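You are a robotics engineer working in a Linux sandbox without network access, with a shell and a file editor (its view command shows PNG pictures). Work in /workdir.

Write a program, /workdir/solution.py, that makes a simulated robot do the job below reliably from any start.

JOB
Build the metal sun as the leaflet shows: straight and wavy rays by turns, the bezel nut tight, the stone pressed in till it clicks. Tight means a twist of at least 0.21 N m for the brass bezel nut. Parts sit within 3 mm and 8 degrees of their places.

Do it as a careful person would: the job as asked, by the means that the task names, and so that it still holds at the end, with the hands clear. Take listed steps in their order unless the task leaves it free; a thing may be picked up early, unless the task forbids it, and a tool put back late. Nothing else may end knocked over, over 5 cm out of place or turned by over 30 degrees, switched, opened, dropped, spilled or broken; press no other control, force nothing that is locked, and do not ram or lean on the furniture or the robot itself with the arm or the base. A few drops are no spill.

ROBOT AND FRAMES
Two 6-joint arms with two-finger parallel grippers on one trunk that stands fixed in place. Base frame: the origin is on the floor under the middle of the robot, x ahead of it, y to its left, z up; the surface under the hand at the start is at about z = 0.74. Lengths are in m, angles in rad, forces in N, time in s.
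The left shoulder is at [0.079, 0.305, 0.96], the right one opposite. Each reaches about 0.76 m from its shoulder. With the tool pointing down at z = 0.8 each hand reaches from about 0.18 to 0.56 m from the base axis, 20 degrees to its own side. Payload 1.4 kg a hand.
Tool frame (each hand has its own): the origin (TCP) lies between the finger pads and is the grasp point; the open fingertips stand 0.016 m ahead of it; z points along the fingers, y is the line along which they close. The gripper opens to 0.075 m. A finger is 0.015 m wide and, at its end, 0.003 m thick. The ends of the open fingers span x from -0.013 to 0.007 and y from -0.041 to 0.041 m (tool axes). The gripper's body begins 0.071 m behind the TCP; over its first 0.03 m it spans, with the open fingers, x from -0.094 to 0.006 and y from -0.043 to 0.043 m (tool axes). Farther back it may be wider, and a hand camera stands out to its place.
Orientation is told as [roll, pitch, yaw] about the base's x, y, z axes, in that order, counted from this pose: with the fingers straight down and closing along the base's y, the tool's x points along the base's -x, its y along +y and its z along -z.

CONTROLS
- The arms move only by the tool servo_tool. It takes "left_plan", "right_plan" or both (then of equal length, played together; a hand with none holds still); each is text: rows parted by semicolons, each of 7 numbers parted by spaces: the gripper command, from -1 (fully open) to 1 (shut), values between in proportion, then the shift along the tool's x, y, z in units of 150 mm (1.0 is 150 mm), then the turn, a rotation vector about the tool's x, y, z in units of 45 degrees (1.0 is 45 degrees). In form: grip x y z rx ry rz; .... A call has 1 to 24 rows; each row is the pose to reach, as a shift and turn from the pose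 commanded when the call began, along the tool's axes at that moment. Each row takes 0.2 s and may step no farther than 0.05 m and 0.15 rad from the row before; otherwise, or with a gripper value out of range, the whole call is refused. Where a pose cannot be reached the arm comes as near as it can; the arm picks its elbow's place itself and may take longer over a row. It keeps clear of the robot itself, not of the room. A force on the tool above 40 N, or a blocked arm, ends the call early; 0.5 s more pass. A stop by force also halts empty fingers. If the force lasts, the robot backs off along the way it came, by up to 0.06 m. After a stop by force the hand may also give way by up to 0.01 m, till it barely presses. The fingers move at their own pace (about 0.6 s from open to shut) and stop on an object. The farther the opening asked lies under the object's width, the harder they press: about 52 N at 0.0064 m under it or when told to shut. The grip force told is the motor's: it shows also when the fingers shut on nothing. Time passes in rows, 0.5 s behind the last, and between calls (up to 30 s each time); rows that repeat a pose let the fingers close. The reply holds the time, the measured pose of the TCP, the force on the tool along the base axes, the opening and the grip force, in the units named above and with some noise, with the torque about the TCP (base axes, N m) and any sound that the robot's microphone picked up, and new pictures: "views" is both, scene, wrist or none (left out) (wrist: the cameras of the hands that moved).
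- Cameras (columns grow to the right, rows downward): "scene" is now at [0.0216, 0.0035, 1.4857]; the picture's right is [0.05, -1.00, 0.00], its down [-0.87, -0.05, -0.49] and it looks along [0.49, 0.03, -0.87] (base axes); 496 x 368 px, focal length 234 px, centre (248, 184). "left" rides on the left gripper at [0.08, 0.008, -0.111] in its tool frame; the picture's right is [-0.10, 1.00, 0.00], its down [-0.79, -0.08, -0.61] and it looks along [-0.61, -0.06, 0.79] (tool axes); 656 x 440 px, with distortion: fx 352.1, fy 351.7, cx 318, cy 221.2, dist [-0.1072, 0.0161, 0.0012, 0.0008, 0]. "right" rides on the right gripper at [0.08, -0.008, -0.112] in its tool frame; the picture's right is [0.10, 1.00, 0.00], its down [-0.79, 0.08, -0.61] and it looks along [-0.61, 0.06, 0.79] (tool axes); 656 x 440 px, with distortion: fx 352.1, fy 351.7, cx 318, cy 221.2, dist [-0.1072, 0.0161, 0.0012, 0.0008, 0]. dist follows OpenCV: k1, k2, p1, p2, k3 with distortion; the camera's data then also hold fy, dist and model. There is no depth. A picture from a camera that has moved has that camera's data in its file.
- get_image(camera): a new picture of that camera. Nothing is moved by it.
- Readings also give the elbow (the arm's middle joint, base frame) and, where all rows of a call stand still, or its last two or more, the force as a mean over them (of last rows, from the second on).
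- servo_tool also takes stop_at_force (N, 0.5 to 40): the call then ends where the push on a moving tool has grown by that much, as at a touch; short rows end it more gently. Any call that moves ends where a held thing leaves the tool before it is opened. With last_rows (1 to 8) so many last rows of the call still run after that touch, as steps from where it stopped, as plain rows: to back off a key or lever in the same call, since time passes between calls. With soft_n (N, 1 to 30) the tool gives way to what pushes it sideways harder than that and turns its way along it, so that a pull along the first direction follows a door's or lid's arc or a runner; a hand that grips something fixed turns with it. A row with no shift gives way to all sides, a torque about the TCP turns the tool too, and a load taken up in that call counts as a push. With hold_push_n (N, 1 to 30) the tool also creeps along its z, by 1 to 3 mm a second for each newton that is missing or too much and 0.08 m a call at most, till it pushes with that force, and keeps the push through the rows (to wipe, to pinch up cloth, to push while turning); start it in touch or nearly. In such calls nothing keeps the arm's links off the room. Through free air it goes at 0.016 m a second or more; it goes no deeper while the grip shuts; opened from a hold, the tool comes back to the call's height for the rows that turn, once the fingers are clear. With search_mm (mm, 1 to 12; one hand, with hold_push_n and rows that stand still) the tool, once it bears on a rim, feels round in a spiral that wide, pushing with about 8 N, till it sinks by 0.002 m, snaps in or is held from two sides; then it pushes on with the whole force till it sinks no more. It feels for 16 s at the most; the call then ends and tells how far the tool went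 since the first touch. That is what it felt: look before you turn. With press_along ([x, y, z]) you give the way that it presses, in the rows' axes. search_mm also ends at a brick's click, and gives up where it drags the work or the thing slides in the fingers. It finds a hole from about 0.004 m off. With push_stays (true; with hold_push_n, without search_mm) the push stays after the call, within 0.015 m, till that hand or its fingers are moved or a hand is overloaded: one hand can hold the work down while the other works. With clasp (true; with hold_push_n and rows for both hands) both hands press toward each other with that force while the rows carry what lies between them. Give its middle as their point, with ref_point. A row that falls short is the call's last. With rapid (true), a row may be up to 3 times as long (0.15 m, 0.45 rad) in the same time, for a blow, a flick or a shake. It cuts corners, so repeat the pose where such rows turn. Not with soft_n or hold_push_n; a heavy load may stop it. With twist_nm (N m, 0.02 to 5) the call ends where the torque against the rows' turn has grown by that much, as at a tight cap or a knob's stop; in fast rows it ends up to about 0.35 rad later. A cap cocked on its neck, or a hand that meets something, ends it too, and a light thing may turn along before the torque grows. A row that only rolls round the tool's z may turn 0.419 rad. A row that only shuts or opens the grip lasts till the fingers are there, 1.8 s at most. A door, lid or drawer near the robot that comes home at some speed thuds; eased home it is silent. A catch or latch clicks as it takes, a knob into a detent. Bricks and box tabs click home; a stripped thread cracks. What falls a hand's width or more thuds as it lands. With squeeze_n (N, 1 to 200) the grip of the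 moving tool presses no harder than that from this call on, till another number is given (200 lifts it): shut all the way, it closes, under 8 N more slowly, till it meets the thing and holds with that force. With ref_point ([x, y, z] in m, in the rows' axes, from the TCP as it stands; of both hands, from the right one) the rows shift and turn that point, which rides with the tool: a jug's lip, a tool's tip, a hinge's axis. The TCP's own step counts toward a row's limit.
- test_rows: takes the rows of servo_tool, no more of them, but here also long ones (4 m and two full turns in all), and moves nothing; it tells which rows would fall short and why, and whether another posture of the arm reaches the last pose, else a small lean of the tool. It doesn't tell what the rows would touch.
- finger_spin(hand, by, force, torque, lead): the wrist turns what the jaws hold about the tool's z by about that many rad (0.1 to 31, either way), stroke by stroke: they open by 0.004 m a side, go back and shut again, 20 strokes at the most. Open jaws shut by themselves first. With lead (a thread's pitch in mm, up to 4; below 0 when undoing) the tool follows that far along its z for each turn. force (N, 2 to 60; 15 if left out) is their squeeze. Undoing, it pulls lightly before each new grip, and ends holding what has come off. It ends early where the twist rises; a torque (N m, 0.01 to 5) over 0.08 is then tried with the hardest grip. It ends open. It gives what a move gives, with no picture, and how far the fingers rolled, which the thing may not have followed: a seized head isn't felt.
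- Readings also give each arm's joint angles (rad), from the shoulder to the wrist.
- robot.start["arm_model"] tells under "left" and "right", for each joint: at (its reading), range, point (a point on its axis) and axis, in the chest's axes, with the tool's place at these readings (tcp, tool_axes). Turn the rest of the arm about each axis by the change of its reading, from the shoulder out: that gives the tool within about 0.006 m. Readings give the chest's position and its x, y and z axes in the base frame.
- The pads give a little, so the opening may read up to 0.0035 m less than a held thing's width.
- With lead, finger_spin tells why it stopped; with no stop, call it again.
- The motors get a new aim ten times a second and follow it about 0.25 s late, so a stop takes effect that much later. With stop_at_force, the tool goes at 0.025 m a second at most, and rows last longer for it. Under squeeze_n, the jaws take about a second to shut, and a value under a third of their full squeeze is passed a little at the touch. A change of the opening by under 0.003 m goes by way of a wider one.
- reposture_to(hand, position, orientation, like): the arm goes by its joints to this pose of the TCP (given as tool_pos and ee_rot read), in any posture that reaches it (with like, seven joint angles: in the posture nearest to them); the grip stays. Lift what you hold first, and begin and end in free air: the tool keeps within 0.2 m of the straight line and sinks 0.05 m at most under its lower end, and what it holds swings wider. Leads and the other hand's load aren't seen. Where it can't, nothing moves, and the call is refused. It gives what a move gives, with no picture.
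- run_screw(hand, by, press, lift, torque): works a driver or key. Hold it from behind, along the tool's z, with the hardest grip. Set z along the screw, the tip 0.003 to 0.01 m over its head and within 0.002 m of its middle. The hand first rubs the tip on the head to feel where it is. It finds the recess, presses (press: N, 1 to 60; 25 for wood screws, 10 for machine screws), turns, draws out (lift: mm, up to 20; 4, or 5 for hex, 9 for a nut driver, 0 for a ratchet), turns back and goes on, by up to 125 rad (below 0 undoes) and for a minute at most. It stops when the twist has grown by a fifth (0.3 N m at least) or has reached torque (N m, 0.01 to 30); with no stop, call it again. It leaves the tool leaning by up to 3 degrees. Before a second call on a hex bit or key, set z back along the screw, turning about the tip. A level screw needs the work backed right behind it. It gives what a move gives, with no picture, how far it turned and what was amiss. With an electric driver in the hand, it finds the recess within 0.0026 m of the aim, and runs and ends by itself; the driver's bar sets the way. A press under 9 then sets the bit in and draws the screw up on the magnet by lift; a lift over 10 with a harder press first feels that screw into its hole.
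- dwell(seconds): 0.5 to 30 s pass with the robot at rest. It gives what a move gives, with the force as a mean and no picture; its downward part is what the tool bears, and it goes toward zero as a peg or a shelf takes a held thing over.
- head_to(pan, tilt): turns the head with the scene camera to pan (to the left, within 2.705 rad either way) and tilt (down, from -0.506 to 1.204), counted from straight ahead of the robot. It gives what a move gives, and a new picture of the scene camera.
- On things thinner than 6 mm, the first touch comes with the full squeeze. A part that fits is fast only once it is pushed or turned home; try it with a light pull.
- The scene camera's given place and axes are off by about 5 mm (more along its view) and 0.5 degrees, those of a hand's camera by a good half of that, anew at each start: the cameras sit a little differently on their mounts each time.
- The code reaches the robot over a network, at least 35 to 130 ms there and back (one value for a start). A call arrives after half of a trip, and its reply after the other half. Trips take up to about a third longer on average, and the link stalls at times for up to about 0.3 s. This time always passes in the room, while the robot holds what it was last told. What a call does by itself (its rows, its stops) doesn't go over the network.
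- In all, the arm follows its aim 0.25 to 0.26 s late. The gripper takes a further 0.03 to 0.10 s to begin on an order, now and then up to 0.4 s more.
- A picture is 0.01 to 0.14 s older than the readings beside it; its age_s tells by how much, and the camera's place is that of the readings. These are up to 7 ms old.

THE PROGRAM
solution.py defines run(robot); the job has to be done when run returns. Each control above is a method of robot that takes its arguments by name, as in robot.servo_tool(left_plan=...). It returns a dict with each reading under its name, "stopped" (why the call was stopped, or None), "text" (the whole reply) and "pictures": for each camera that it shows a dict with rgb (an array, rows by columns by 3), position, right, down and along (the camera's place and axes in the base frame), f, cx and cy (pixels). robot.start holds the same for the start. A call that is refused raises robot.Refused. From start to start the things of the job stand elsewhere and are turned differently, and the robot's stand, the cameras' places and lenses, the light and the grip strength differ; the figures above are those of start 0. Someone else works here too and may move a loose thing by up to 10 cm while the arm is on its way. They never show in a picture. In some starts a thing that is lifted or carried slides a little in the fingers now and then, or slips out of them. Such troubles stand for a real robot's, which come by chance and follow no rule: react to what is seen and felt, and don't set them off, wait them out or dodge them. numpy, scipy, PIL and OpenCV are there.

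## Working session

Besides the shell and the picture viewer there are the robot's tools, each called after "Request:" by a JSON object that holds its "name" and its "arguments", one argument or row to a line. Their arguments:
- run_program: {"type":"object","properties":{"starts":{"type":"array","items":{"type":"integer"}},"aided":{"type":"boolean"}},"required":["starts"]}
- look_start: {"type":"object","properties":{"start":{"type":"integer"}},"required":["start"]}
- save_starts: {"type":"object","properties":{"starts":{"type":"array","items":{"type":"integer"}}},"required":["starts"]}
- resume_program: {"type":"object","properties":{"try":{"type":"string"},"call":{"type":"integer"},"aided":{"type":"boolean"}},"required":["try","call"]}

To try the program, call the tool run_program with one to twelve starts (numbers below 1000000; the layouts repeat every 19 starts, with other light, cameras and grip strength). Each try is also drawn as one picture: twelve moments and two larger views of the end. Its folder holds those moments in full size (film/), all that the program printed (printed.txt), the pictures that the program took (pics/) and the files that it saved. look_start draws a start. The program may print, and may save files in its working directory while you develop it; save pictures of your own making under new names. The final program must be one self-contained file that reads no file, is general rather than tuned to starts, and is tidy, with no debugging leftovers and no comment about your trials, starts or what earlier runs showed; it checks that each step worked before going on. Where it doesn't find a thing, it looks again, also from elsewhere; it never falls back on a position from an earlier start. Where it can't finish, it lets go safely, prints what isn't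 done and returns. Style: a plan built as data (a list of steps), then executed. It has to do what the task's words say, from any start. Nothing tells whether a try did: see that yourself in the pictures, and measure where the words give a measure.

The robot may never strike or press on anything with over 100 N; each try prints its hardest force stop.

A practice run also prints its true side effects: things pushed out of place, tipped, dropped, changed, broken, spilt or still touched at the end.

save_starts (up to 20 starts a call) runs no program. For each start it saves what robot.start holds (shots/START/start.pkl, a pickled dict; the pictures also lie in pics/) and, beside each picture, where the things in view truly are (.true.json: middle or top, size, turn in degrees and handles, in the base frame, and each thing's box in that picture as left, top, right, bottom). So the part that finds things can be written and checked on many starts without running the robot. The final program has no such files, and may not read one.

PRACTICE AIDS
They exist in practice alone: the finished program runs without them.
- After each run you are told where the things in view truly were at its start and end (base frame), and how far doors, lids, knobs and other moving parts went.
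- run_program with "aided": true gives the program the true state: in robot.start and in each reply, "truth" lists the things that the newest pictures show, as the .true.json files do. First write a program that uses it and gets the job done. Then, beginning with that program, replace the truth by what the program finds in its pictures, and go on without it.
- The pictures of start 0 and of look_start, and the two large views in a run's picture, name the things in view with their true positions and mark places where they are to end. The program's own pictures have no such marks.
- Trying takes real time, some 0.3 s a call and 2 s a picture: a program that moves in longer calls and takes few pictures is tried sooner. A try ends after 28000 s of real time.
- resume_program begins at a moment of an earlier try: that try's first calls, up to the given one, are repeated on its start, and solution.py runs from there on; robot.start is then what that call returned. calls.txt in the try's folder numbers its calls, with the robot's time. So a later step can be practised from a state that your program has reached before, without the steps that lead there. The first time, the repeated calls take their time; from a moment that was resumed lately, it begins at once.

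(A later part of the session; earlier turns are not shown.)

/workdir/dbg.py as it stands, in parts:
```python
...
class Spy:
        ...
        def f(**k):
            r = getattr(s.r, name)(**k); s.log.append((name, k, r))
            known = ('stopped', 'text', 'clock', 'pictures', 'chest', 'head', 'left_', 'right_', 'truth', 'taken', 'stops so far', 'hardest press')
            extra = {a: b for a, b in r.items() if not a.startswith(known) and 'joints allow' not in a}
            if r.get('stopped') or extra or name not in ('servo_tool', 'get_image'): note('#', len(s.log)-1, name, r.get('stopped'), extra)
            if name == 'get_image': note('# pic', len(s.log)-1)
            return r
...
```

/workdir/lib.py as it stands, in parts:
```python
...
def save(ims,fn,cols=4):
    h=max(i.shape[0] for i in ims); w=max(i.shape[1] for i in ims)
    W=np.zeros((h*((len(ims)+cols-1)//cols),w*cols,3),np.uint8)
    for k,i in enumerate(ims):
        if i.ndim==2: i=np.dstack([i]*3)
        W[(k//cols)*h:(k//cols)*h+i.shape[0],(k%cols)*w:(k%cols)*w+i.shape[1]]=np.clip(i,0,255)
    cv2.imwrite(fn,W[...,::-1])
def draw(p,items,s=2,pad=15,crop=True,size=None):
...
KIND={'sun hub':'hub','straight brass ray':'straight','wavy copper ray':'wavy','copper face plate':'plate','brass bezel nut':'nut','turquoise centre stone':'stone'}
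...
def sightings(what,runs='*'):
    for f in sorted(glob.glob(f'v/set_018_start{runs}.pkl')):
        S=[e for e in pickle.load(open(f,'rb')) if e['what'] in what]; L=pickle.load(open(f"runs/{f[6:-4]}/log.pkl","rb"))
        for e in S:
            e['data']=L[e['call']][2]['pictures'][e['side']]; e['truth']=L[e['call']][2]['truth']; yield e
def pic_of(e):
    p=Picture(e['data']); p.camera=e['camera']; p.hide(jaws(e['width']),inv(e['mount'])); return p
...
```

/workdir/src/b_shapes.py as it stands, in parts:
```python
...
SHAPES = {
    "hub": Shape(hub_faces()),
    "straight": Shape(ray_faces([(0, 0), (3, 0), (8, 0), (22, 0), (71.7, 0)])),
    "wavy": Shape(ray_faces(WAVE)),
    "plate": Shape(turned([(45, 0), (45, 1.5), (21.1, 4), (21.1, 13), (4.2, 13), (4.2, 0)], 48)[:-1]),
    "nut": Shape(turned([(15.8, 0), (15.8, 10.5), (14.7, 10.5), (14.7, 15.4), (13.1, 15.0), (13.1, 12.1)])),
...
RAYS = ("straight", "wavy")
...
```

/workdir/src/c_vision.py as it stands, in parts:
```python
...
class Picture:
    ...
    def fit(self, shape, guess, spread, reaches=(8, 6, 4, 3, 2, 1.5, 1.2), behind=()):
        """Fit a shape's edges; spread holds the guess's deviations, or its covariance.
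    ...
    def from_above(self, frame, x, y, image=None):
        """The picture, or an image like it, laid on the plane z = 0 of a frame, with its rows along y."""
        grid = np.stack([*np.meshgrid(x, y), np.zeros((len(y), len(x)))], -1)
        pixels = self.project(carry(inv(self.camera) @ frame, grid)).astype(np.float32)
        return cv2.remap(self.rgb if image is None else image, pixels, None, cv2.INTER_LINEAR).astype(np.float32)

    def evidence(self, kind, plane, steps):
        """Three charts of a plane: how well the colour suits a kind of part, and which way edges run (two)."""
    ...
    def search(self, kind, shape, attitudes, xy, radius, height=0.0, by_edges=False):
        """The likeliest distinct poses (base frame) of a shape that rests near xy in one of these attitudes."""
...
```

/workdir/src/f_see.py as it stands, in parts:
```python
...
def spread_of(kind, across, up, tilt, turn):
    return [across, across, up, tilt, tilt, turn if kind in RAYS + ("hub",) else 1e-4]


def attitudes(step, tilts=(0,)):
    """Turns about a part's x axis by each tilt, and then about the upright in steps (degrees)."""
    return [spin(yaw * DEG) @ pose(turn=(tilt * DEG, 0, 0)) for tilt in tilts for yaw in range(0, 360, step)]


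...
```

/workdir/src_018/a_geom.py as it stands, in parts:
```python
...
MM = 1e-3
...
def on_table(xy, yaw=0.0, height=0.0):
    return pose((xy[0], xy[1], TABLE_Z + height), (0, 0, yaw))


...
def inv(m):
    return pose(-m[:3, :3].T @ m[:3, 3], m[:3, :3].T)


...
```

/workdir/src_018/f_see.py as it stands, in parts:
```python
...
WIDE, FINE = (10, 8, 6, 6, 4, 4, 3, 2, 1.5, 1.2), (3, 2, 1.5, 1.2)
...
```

```bash
cd /workdir && cat > te.py <<'E'
from lib import *
ims=[]
for run,call in ('7',653),('6',291):
    e=[e for e in sightings(('measure',),run) if e['call']==call][0]; p=pic_of(e); kind=e['kind']
    print(e['xy'],e['radius'],[(t['centre']) for t in e['truth'] if KIND.get(t['name'])==kind],p.camera[:3,3])
    st=np.arange(-80,81)*MM; pl=on_table(e['xy'],height=.006)
    ims+=[cv2.resize(x,(400,400)) for x in (p.from_above(pl,st,st),p.evidence(kind,pl,st)[...,0]*127+128)]
    for h in 0,-.008,.008,-.018,.018:
        G=p.search(kind,SHAPES[kind],attitudes(5 if kind in RAYS else 360),e['xy'],e['radius'],h)
        F=[p.fit(SHAPES[kind],inv(p.camera)@g,spread_of(kind,.005,.01,.05,.1),WIDE) for g in G[:4]]
        print(h,[(round(float(f.share),2),int(f.score)) for f in F])
        if h==0 and G: ims.append(draw(p,[(SHAPES[kind],inv(p.camera)@G[0]),(SHAPES[kind],F[0].pose)],size=400,pad=25))
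save(ims,'v/a.png',3)
E
python te.py
```

```text
[ 0.647 -0.284] 0.04 [[0.655, -0.281, 0.748]] [ 0.535 -0.291  0.871]
0 [(0.36, 52)]
-0.008 []
0.008 [(0.5, 57)]
-0.018 []
0.018 [(0.51, 89), (0.37, 31)]
[ 0.57  -0.063] 0.04 [[0.573, -0.062, 0.745], [0.509, 0.179, 0.745], [0.428, 0.162, 0.745], [0.42, 0.079, 0.745], [0.449, -0.167, 0.745]] [0.552 0.073 0.822]
0 [(0.34, 50), (0.3, 43), (0.35, 39), (0.28, 41)]
-0.008 [(0.31, 40), (0.24, 28), (0.22, 35), (0.21, 32)]
0.008 [(0.33, 39), (0.3, 31), (0.24, 32), (0.32, 85)]
-0.018 [(0.17, 25), (0.15, 31)]
0.018 [(0.31, 49), (0.39, 89), (0.5, 85), (0.3, 41)]
```

View /workdir/v/a.png

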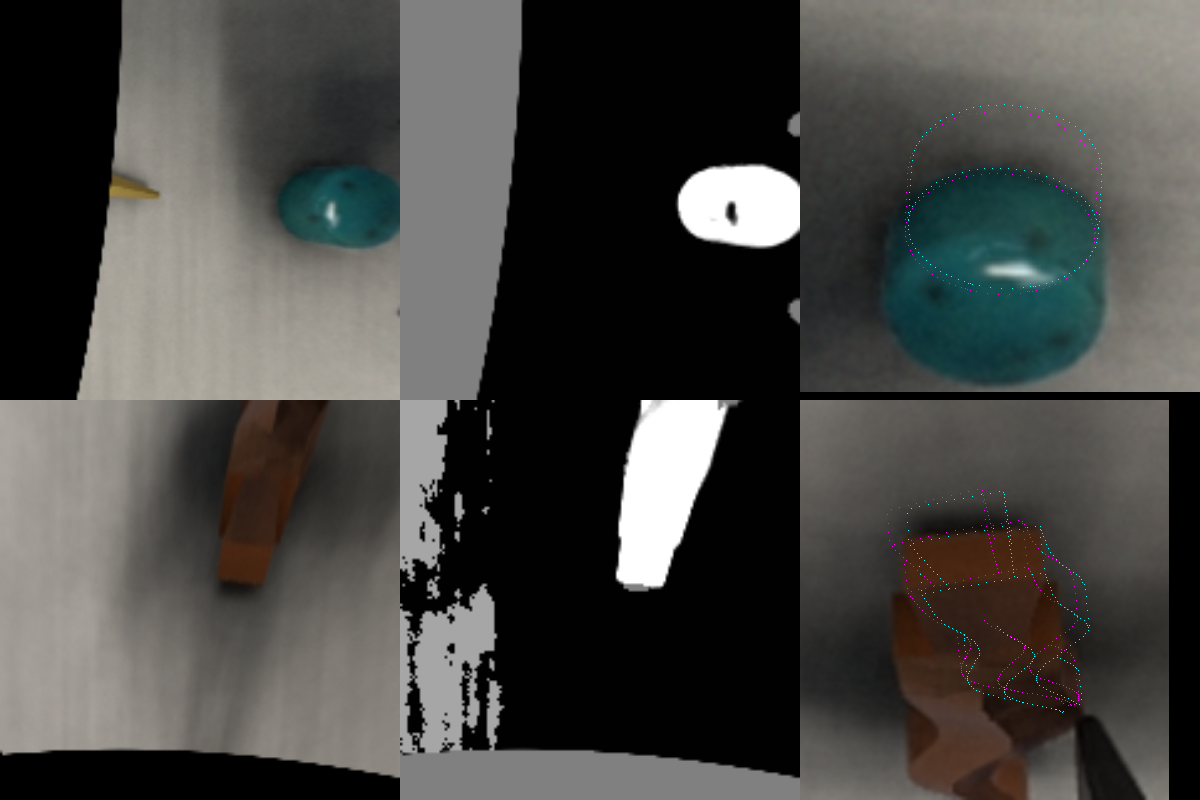

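```bash
cd /workdir && wc -l src/*.py && cat src/a_geom.py src/b_shapes.py
```

```text
  167 src/a_geom.py
  127 src/b_shapes.py
  217 src/c_vision.py
   93 src/d_calib.py
  178 src/e_hand.py
   65 src/f_see.py
   81 src/g_table.py
  211 src/h_route.py
  472 src/i_work.py
   58 src/z_plan.py
 1669 total
"""Builds the metal sun: ten rays into the hub, face plate, bezel nut and centre stone.

The head camera finds the parts roughly; the hand cameras measure them by fitting edge models.
These fits also calibrate the arms as the work goes on. The hub is first set where one arm
reaches all round it, and parts that this arm can't take are handed on over the table.
"""
import copy
import itertools
from collections import Counter
from dataclasses import dataclass
from typing import Callable

import cv2
import numpy as np
from scipy import ndimage
from scipy.spatial import cKDTree
from scipy.spatial.transform import Rotation

MM = 1e-3
DEG = np.pi / 180
TABLE_Z = 0.74
SIDES = {"left": 1, "right": -1}
DOWN = np.diag([-1.0, 1.0, -1.0])


class Failure(Exception):
    """A step could not be done."""


# ---------------------------------------------------------------- poses (4 x 4 matrices)

def pose(xyz=(0, 0, 0), turn=(0, 0, 0)):
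    """A pose from a position and a rotation vector or matrix."""
    m = np.eye(4)
    m[:3, :3] = turn if np.ndim(turn) == 2 else cv2.Rodrigues(np.array(turn, float))[0]
    m[:3, 3] = xyz
    return m


def shift(x=0.0, y=0.0, z=0.0):
    return pose((x, y, z))


def spin(angle):
    return pose(turn=(0, 0, angle))


def on_table(xy, yaw=0.0, height=0.0):
    return pose((xy[0], xy[1], TABLE_Z + height), (0, 0, yaw))


def many_on_table(x, y, yaw):
    """Poses on the table for arrays that broadcast together."""
    x, y, yaw = np.broadcast_arrays(x, y, yaw)
    m = np.tile(shift(z=TABLE_Z), x.shape + (1, 1))
    m[..., 0, :] = np.stack([np.cos(yaw), -np.sin(yaw), 0 * x, x], -1)
    m[..., 1, :] = np.stack([np.sin(yaw), np.cos(yaw), 0 * x, y], -1)
    return m


def pointing(yaw=0.0, lean=0.0):
    """Tool axes with the fingers down, the camera looking along yaw, the tips leaning that way."""
    return spin(yaw) @ pose(turn=(0, -lean, 0)) @ pose(turn=DOWN)


def inv(m):
    return pose(-m[:3, :3].T @ m[:3, 3], m[:3, :3].T)


def carry(m, points):
    """Points moved by a pose, or by each of many poses."""
    if m.ndim == 2:
        return np.asarray(points) @ m[:3, :3].T + m[:3, 3]
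    return np.asarray(points) @ np.swapaxes(m[..., :3, :3], -1, -2) + m[..., None, :3, 3]


def as_vector(m):
    return np.r_[m[:3, 3], Rotation.from_matrix(m[:3, :3]).as_rotvec()]


def as_pose(v):
    return pose(v[:3], v[3:])


def yaw_of(m):
    return np.arctan2(m[1, 0], m[0, 0])


def wrap(angle, period=2 * np.pi):
    return (angle + period / 2) % period - period / 2


def heading(angle):
    return np.array([np.cos(angle), np.sin(angle)])


def bearing(step):
    return np.arctan2(step[..., 1], step[..., 0])


def levelled(m):
    """The pose with its tilt taken out."""
    return pose(m[:3, 3], (0, 0, yaw_of(m)))


def norm(v):
    return np.linalg.norm(v, axis=-1)


# ---------------------------------------------------------------- arm kinematics

class Arm:
    """Forward and closed-form inverse kinematics from the robot's own arm model."""
    JOINTS = [0, 1, 3, 4, 5, 6]
    SQUARE = np.array([0, 0, np.pi / 2, 0, np.pi / 2, 0])

    def __init__(self, model, chest):
        self.at = np.array(model["at"])[self.JOINTS]
        self.limits = np.array(model["range"])[self.JOINTS]
        self.points = np.array(model["point"])[self.JOINTS] + chest
        self.axes = np.array(model["axis"])[self.JOINTS]
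        self.axes /= norm(self.axes)[:, None]
        tool_axes = Rotation.from_matrix(np.transpose(model["tool_axes"])).as_matrix()
        self.tool = pose(np.add(model["tcp"], chest), tool_axes)
        self.tool, self.points, self.axes = self.chain(self.SQUARE)
        self.at = self.SQUARE
        self.base = self.points[0, :2]
        self.wrist = carry(inv(self.tool), [*self.points[4, :2], self.points[5, 2]])

    def chain(self, q):
        """The tool's pose, and a point and the axis of each joint."""
        m, points, axes = np.eye(4), [], []
        for point, axis, angle in zip(self.points, self.axes, q - self.at):
            points.append(carry(m, point))
            axes.append(m[:3, :3] @ axis)
            turn = cv2.Rodrigues(axis * angle)[0]
            m = m @ pose(point - turn @ point, turn)
        return m @ self.tool, np.array(points), np.array(axes)

    def forward(self, q):
        return self.chain(q)[0]

    def inverse(self, tools, offset=0):
        """Joint angles for one or many tool poses, and the least room left to a limit (rad)."""
        tools = np.asarray(tools)
        shoulder, elbow, bend_point, swing_point = self.points[1:5, ::2]
        upper, fore = norm(elbow - shoulder), norm(bend_point - elbow)
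        rise = np.arctan2(*(bend_point - elbow)[::-1])
        w = tools[..., :3, :3] @ self.wrist + tools[..., :3, 3]
        flat = w[..., :2] - self.base
        azimuth = np.arctan2(flat[..., 1], flat[..., 0])
        c, s = np.cos(azimuth)[..., None], np.sin(azimuth)[..., None]
        out = c * tools[..., 0, :3] + s * tools[..., 1, :3]
        side = c * tools[..., 1, :3] - s * tools[..., 0, :3]
        swing = np.arcsin(np.clip(side[..., 2], -1, 1))
        pitch = np.arctan2(-tools[..., 2, 2], out[..., 2])
        roll = np.arctan2(side[..., 0], side[..., 1])
        link = swing_point[0] - bend_point[0]
        r = norm(flat) + self.base[0] - shoulder[0] - link * np.cos(pitch)
        z = w[..., 2] - shoulder[1] + link * np.sin(pitch)
        stretch = (r * r + z * z - upper ** 2 - fore ** 2) / (2 * upper * fore)
        bend = np.arccos(np.clip(stretch, -1, 1))
        lift = np.pi / 2 - np.arctan2(z, r) - np.arctan2(fore * np.sin(bend), upper + fore * np.cos(bend))
        q = np.stack([azimuth * self.axes[0, 2], lift, bend + rise, pitch - lift - bend - rise + np.pi / 2,
                      np.pi / 2 + swing * self.axes[4, 2], roll * self.axes[5, 0]], -1) - offset
        room = np.minimum(q - self.limits[:, 0], self.limits[:, 1] - q).min(-1)
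        return q, np.minimum(room, 2.5 * (0.995 - stretch))


# ---------------------------------------------------------------- models of the parts (faces in mm)

class Shape:
    """A mesh, with sample points along its edges."""

    def __init__(self, faces, gap=1.2 * MM):
        corners = np.concatenate([np.array(f, float) for f in faces])
        _, first, index = np.unique(corners.round(4) + 0.0, axis=0, return_index=True, return_inverse=True)
        self.corners = v = corners[first] * MM
        triangles, normals = [], {}
        for ids in np.split(index.ravel(), np.cumsum([len(f) for f in faces])[:-1]):
            ids = list(dict.fromkeys(ids))
            normal = np.cross(v[ids], np.roll(v[ids], -1, 0)).sum(0)
            if len(ids) < 3 or norm(normal) < 1e-10:
                continue
            triangles += [(ids[0], a, b) for a, b in zip(ids[1:], ids[2:])]
            for a, b in zip(ids, ids[1:] + ids[:1]):
                normals.setdefault((min(a, b), max(a, b)), []).append(normal / norm(normal))
        samples = []
        for (a, b), pair in normals.items():
            if len(pair) == 2 and pair[0] @ pair[1] < 0.9999:
                along = v[b] - v[a]
                count = max(1, round(norm(along) / gap))
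                samples += [(v[a] + along * (i + 0.5) / count, along / norm(along), *pair) for i in range(count)]
        self.points, self.tangents, self.left, self.right = np.array(samples).transpose(1, 0, 2)
        self.crease = (self.left * self.right).sum(1) < 0.85
        self.triangles = v[np.array(triangles)]

    @staticmethod
    def joined(members):
        """One shape out of (shape, pose) pairs."""
        whole = copy.copy(members[0][0])
        for name in "corners", "points", "triangles":
            setattr(whole, name, np.concatenate([carry(m, getattr(shape, name)) for shape, m in members]))
        for name in "tangents", "left", "right":
            setattr(whole, name, np.concatenate([getattr(shape, name) @ m[:3, :3].T for shape, m in members]))
        whole.crease = np.concatenate([shape.crease for shape, _ in members])
        return whole

    def hides(self, eye, points):
        """Which of the points lie behind the mesh as seen from the eye."""
        a, b, c = (self.triangles - eye).transpose(1, 0, 2)
        volume = (a * np.cross(b, c)).sum(1)
        front = volume < -1e-14
        a, b, c, volume = a[front], b[front], c[front], volume[front, None]
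        u, v, w = ((points - eye) @ (np.cross(p, q) / volume).T for p, q in ((b, c), (c, a), (a, b)))
        return ((u > 0) & (v > 0) & (w > 0) & (u + v + w > 1.002)).any(1)

    def edges_seen(self, eye):
        """Indices of the samples on outlines and creases that show from the eye."""
        left, right = (((eye - self.points) * n).sum(1) > 0 for n in (self.left, self.right))
        k = np.flatnonzero((left != right) | (self.crease & left))
        return k[~self.hides(eye, self.points[k])]


def loft(rings):
    sides = [[a[i - 1], a[i], b[i], b[i - 1]] for a, b in zip(rings, rings[1:]) for i in range(len(a))]
    return sides + [list(rings[0])[::-1], list(rings[-1])]


def turned(profile, count=40):
    t = np.arange(count) * 2 * np.pi / count
    return loft([np.c_[r * np.cos(t), r * np.sin(t), np.full(count, z)] for r, z in profile])


def hub_faces(radius=46, top=7.7, floor=2, inner=30.9, wide=6.95, narrow=5.0, chamfer=0.8, stud=3.9, tip=28.7):
    def point(k, y, z, x=None):
        return carry(spin(k * np.pi / 5), [x or np.sqrt(radius ** 2 - y ** 2), y, z])

    faces, middle = [], []
    for k in range(10):
        rings = [[point(k, -narrow - e, z), point(k, -wide - e, z, inner - e),
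                  point(k, wide + e, z, inner - e), point(k, narrow + e, z)]
                 for e, z in ((0, floor), (0, top - chamfer), (chamfer, top))]
        faces += [[a[i], a[i + 1], b[i + 1], b[i]] for a, b in zip(rings, rings[1:]) for i in range(3)]
        faces.append([point(k, 0, floor)] + rings[0][::-1])
        faces.append([point(k + 0.5, 0, top), point(k + 1, -narrow - chamfer, top),
                      point(k + 1, -wide - chamfer, top, inner - chamfer), *rings[2][2:]])
        middle += rings[2][1:3]
        for s, j in ((1, k), (-1, k + 1)):
            y = s * narrow
            faces.append([point(k + 0.5, 0, 0), point(k + 0.5, 0, top), point(j, y + s * chamfer, top),
                          point(j, y, top - chamfer), point(j, y, floor), point(j, y, 0)][::s])
            faces.append([point(j, y, 0), point(j, y, floor), point(j, 0, floor), point(j, 0, 0)][::s])
            faces.append([(0, 0, 0), point(j, 0, 0), point(j, y, 0), point(k + 0.5, 0, 0)][::-s])
    return faces + [middle] + turned([(stud, top), (stud, tip - 1), (stud - 1, tip)], 16)


def ray_faces(spine):
    """A ray along x; the origin lies under its shoulder, and its dovetail tab behind that."""
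    length, rings = spine[-1][0], []
    for x, y in spine:
        half = np.interp(x, [22, length], [9, 1.28])
        ridge = np.interp(x, [3, 8, 22, length], [7.5, 10.5, 10.5, 8.3])
        rings.append([(x, y + half, 0), (x, y + half, 7.5), (x, y, ridge), (x, y - half, 7.5), (x, y - half, 0)])
    tab = [[(x, y, 2.4), (x, y, 7.6), (x, -y, 7.6), (x, -y, 2.4)] for x, y in ((-15.25, 6.6), (0, 4.7))]
    return loft(tab)[:-1] + loft(rings)


def finger_faces():
    """The finger on the +y side with the jaws shut, in the tool frame."""
    sections = (16, 6, -5.4, 0, 3.1), (-9.7, 5.5, -30.8, 1.4, 8.1), (-58, 3, -65.7, 2.3, 31.2)
    return loft([[(front, y0, z), (back, y0, z), (back, y1, z), (front, y1, z)]
                 for z, front, back, y0, y1 in sections])


def jaws(opening):
    finger = [np.array(f) + [0, opening / 2 / MM, 0] for f in finger_faces()]
    return Shape(finger + [(f * [1, -1, 1])[::-1] for f in finger])


WAVE = [(0, 0), (3, 0), (8, 0), (12, 0.68), (16, 2.27), (19, 3.29), (22, 3.53), (25, 2.51), (29, -0.3),
        (33, -2.96), (36, -4.28), (39, -4.78), (42, -4.32), (46, -2.36), (51, 1.18), (55, 3.56), (58, 4.55),
        (61.6, 4.45)]
SHAPES = {
    "hub": Shape(hub_faces()),
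    "straight": Shape(ray_faces([(0, 0), (3, 0), (8, 0), (22, 0), (71.7, 0)])),
    "wavy": Shape(ray_faces(WAVE)),
    "plate": Shape(turned([(45, 0), (45, 1.5), (21.1, 4), (21.1, 13), (4.2, 13), (4.2, 0)], 48)[:-1]),
    "nut": Shape(turned([(15.8, 0), (15.8, 10.5), (14.7, 10.5), (14.7, 15.4), (13.1, 15.0), (13.1, 12.1)])),
    "stone": Shape(turned([(13, 0), (12.7, 10.3), (10, 12.4), (6, 14.2), (0.5, 15)])),
}
RAYS = ("straight", "wavy")
NAMES = {"hub": "hub", "straight": "straight ray", "wavy": "wavy ray", "plate": "face plate", "nut": "bezel nut",
         "stone": "stone"}
```

```bash
cd /workdir && cat src/c_vision.py
```

```text
# ---------------------------------------------------------------- pictures

@dataclass
class Fit:
    pose: np.ndarray      # of the thing, in the camera's frame
    weight: np.ndarray    # information matrix, for steps in the thing's frame
    score: float          # how many edge pixels agree
    share: float          # the share of the unhidden model edges that was found

    @property
    def merit(self):
        return self.score * self.share


class Picture:
    """One camera picture. `camera` is the best guess of the camera's pose in the base frame."""

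    def __init__(self, data):
        self.rgb = np.ascontiguousarray(data["rgb"])
        self.focal = np.array([data["f"], data.get("fy", data["f"])])
        self.centre = np.array([data["cx"], data["cy"]])
        self.dist = data.get("dist", (0,) * 5)
        axes = np.transpose([data["right"], data["down"], data["along"]])
        self.camera = pose(data["position"], Rotation.from_matrix(axes).as_matrix())
        self.hidden = np.zeros(self.rgb.shape[:2], np.uint8)    # what the hand and its load cover
        self.known = self.hidden.copy()                         # what is accounted for
        self.edges = self.find_edges()

    def project(self, points):
        depth = np.maximum(points[..., 2], 1e-3)
        x, y = (np.clip(points[..., i] / depth, -2, 2) for i in (0, 1))
        k1, k2, p1, p2, k3 = self.dist
        r2 = x * x + y * y
        gain = 1 + r2 * (k1 + r2 * (k2 + r2 * k3))
        return np.stack([x * gain + 2 * p1 * x * y + p2 * (r2 + 2 * x * x),
                         y * gain + p1 * (r2 + 2 * y * y) + 2 * p2 * x * y], -1) * self.focal + self.centre

    def find_edges(self):
        """Sub-pixel colour edges: places, normals and weights."""
        size, angle = gradients(self.rgb)
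        v, u = np.indices(size.shape, np.float32)
        nu, nv = np.cos(angle), np.sin(angle)
        before, after = (cv2.remap(size, u + s * nu, v + s * nv, cv2.INTER_LINEAR) for s in (-1, 1))
        k = (size > before) & (size >= after) & (size > max(2.0, 2.5 * np.median(size)))
        k[:2] = k[-2:] = k[:, :2] = k[:, -2:] = False
        offset = 0.5 * (before[k] - after[k]) / (before[k] + after[k] - 2 * size[k])
        normals = np.c_[nu[k], nv[k]]
        return np.c_[u[k], v[k]] + offset[:, None] * normals, normals, np.minimum(size[k] / 10, 1)

    def shows(self, pixels):
        u, v = np.round(pixels).astype(int).T
        rows, cols = self.hidden.shape
        inside = (u > 1) & (v > 1) & (u < cols - 2) & (v < rows - 2)
        return inside & (self.hidden[v.clip(0, rows - 1), u.clip(0, cols - 1)] == 0)

    def mask(self, shape, where, margin):
        """The pixels that a shape (posed in the camera's frame) covers."""
        mask = fill(self.hidden.shape, self.project(carry(where, shape.triangles)))
        return cv2.dilate(mask, cv2.getStructuringElement(cv2.MORPH_ELLIPSE, (2 * margin + 1,) * 2))

    def hide(self, shape, where):
        self.hidden |= self.mask(shape, where, 3)

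    def explain(self, shape, where):
        """Leave out the edges and the colour of a known thing, so that what lies on it stands out."""
        pixels = self.project(carry(where, shape.points[shape.edges_seen(inv(where)[:3, 3])]))
        keep = cKDTree(pixels).query(self.edges[0])[0] > 2.0
        self.edges = tuple(values[keep] for values in self.edges)
        self.known |= self.mask(shape, where, 1)

    def pair_edges(self, shape, where, samples, reach):
        """Pair each edge pixel with a model sample that is near and runs the same way."""
        places, normals, weights = self.edges
        points = carry(where, shape.points[samples])
        pixels = self.project(points)
        along = self.project(points + 1e-4 * shape.tangents[samples] @ where[:3, :3].T) - pixels
        along /= norm(along)[:, None] + 1e-12
        across = along[:, ::-1] * [-1, 1]
        near = np.flatnonzero(((places > pixels.min(0) - reach) & (places < pixels.max(0) + reach)).all(1))
        near = near[self.shows(places[near])]
        distance, j = cKDTree(pixels).query(places[near], k=6, distance_upper_bound=reach + 2)
        j = np.minimum(j, len(samples) - 1)
        step = places[near, None] - pixels[j]
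        slide = np.abs((step * along[j]).sum(2))
        unfit = np.isinf(distance) | (slide > 2.2) | (np.abs((across[j] * normals[near, None]).sum(2)) < 0.9)
        cost = np.abs((step * across[j]).sum(2)) + 0.1 * slide + 100 * unfit
        good = cost.min(1, initial=100) < reach
        j, near = j[good, cost[good].argmin(1)], near[good]
        return samples[j], places[near], across[j], weights[near]

    def fit(self, shape, guess, spread, reaches=(8, 6, 4, 3, 2, 1.5, 1.2), behind=()):
        """Fit a shape's edges; spread holds the guess's deviations, or its covariance.

        `behind` lists (shape, pose) of things that may hide some of the edges.
        """
        where, prior = guess, np.linalg.inv(spread if np.ndim(spread) == 2 else np.diag(np.square(spread)))
        for i, reach in enumerate(reaches):
            if i % 3 == 0:
                samples = shape.edges_seen(inv(where)[:3, 3])
                for other, there in behind:
                    points = carry(inv(there) @ where, shape.points[samples])
                    samples = samples[~other.hides(inv(there)[:3, 3], points)]
                if len(samples) < 10:
                    return Fit(guess, np.zeros((6, 6)), 0.0, 0.0)
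            j, places, across, weights = self.pair_edges(shape, where, samples, reach)
            for _ in range(2):
                points = carry(where, shape.points[j])
                pixels = self.project(points)
                miss = ((places - pixels) * across).sum(1)
                slope = ((self.project(points + 1e-5 * where[:3, :3].T[:, None]) - pixels) * across).sum(2).T / 1e-5
                slope = np.c_[slope, np.cross(shape.points[j], slope)]
                trust = weights / (1 + (3 * miss / reach) ** 2) * (0.6 / reach) ** 2
                weight = slope.T @ (slope * trust[:, None])
                pull = slope.T @ (trust * miss) + prior @ as_vector(inv(where) @ guess)
                where = where @ as_pose(np.linalg.solve(weight + prior, pull))
        pixels = self.project(carry(where, shape.points[samples]))
        pixels, close = pixels[self.shows(pixels)], places[np.abs(miss) < 0.9]
        found = (cKDTree(close).query(pixels)[0] < 2).sum() if len(close) else 0
        return Fit(where, weight, (weights * np.exp(-2 * miss ** 2)).sum(), found / max(len(pixels), 30))

    def from_above(self, frame, x, y, image=None):
        """The picture, or an image like it, laid on the plane z = 0 of a frame, with its rows along y."""
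        grid = np.stack([*np.meshgrid(x, y), np.zeros((len(y), len(x)))], -1)
        pixels = self.project(carry(inv(self.camera) @ frame, grid)).astype(np.float32)
        return cv2.remap(self.rgb if image is None else image, pixels, None, cv2.INTER_LINEAR).astype(np.float32)

    def evidence(self, kind, plane, steps):
        """Three charts of a plane: how well the colour suits a kind of part, and which way edges run (two)."""
        image = self.from_above(plane, steps, steps)
        fresh = self.from_above(plane, steps, steps, np.float32(self.hidden | self.known == 0))
        marks, (u, v) = np.zeros(self.hidden.shape, np.float32), np.round(self.edges[0]).astype(int).T
        marks[v, u] = self.edges[2] * (self.hidden[v, u] == 0)
        strength, angle = self.from_above(plane, steps, steps, cv2.dilate(marks, None)), gradients(image)[1]
        runs = cv2.GaussianBlur(np.dstack([np.cos(2 * angle), np.sin(2 * angle)]) * -strength[..., None], (0, 0), 1)
        return np.dstack([colour_match(image, kind) * fresh, 2 * runs])

    def search(self, kind, shape, attitudes, xy, radius, height=0.0, by_edges=False):
        """The likeliest distinct poses (base frame) of a shape that rests near xy in one of these attitudes."""
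        middle = (shape.corners.min(0) + shape.corners.max(0)) / 2 * (kind in RAYS)
        size = norm(shape.corners - middle).max()
        cell = MM if radius + size < 0.1 else 1.5 * MM
        half, play = int(size / cell) + 14, int(radius / cell)
        plane = on_table(xy, height=height + 6 * MM)
        evidence = self.evidence(kind, plane, np.arange(-half - play, half + play + 1) * cell)
        eye, found = (inv(plane) @ self.camera)[:3, 3], []
        for attitude in attitudes:
            place = attitude @ pose(-middle)
            place[2, 3] -= carry(place, shape.corners)[:, 2].min() + 6 * MM
            template = imprint(shape, place, eye, half, cell, by_edges)
            scores = cv2.matchTemplate(evidence[..., :template.shape[2]], template, cv2.TM_CCORR)
            for _ in range(2):
                _, score, _, peak = cv2.minMaxLoc(scores)
                found.append((score, plane @ shift(*(np.array(peak) - play) * cell) @ place))
                cv2.circle(scores, peak, int(0.02 / cell), -2, -1)
        distinct = []
        for score, place in sorted(found, key=lambda f: -f[0])[:60]:
            steps = [as_vector(inv(place) @ other) for other in distinct]
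            if score > 0.5 and all(norm(s[:3]) > 0.012 or norm(s[3:]) > 0.3 for s in steps):
                distinct.append(place)
        return distinct


def gradients(rgb):
    """The steepness of the colour's change at each pixel, and its direction."""
    channels = np.array([[0.33, 0.4, 0.27], [0.55, 0.15, -0.7], [0.7, -0.9, 0.2]], np.float32)
    image = cv2.GaussianBlur(rgb.astype(np.float32), (0, 0), 0.7) @ channels.T
    gx, gy = cv2.Scharr(image, -1, 1, 0) / 32, cv2.Scharr(image, -1, 0, 1) / 32
    xx, yy, xy = (gx * gx).sum(2), (gy * gy).sum(2), (gx * gy).sum(2)
    return np.sqrt(0.5 * (xx + yy + np.hypot(xx - yy, 2 * xy))), 0.5 * np.arctan2(2 * xy, xx - yy)


def fill(size, triangles):
    mask = np.zeros(size, np.uint8)
    for triangle in np.round(triangles * 16).astype(np.int32):
        cv2.fillConvexPoly(mask, triangle, 1, shift=4)
    return mask


def imprint(shape, place, eye, half, cell, with_edges):
    """What a shape adds to the charts of Picture.evidence, as a template."""
    def cast(points):
        points = carry(place, points)
        return (eye[:2] + (points[..., :2] - eye[:2]) * eye[2] / (eye[2] - points[..., 2:])) / cell + half

    body = fill((2 * half + 1,) * 2, cast(shape.triangles)).astype(np.float32)
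    ring = cv2.dilate(body, np.ones((9, 9))) - body
    template = np.dstack([body / body.sum() - ring / ring.sum()] + [0 * body] * 2 * with_edges)
    if with_edges:
        k = shape.edges_seen(carry(inv(place), eye))
        cells = cast(shape.points[k])
        angle = bearing(cast(shape.points[k] + 1e-4 * shape.tangents[k]) - cells)
        u, v = np.round(cells).astype(int).clip(0, 2 * half).T
        np.add.at(template[..., 1:], (v, u), heading(2 * angle).T / len(k))
    return template


def balanced(image):
    """The image with the grey table made neutral, and the table's brightness."""
    grey = (image.min(2) > 45) & (np.ptp(image, axis=2) < 0.2 * image.max(2))
    table = np.median(image[grey], axis=0) if grey.sum() > 100 else np.full(3, 150.0)
    return image * (table.mean() / table).astype(np.float32), table.mean()


def colour_match(image, kind):
    """From 1 where the colour suits the part to -1 on the table; 0 where it can't be told."""
    image, level = balanced(image)
    warmth = (image[..., 0] - image[..., 2]) / (image.sum(2) + 20)
    if kind == "stone":
        match = np.clip((-warmth - 0.12) / 0.06, -1, 1)
    else:
        match = np.clip((warmth - 0.07) / 0.05, -1, 1)
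        glint = image.mean(2) > min(1.25 * level, 245)
        match[glint] = np.maximum(match[glint], 0.3)
    match[image.max(2) < 25] = 0
    return match
```

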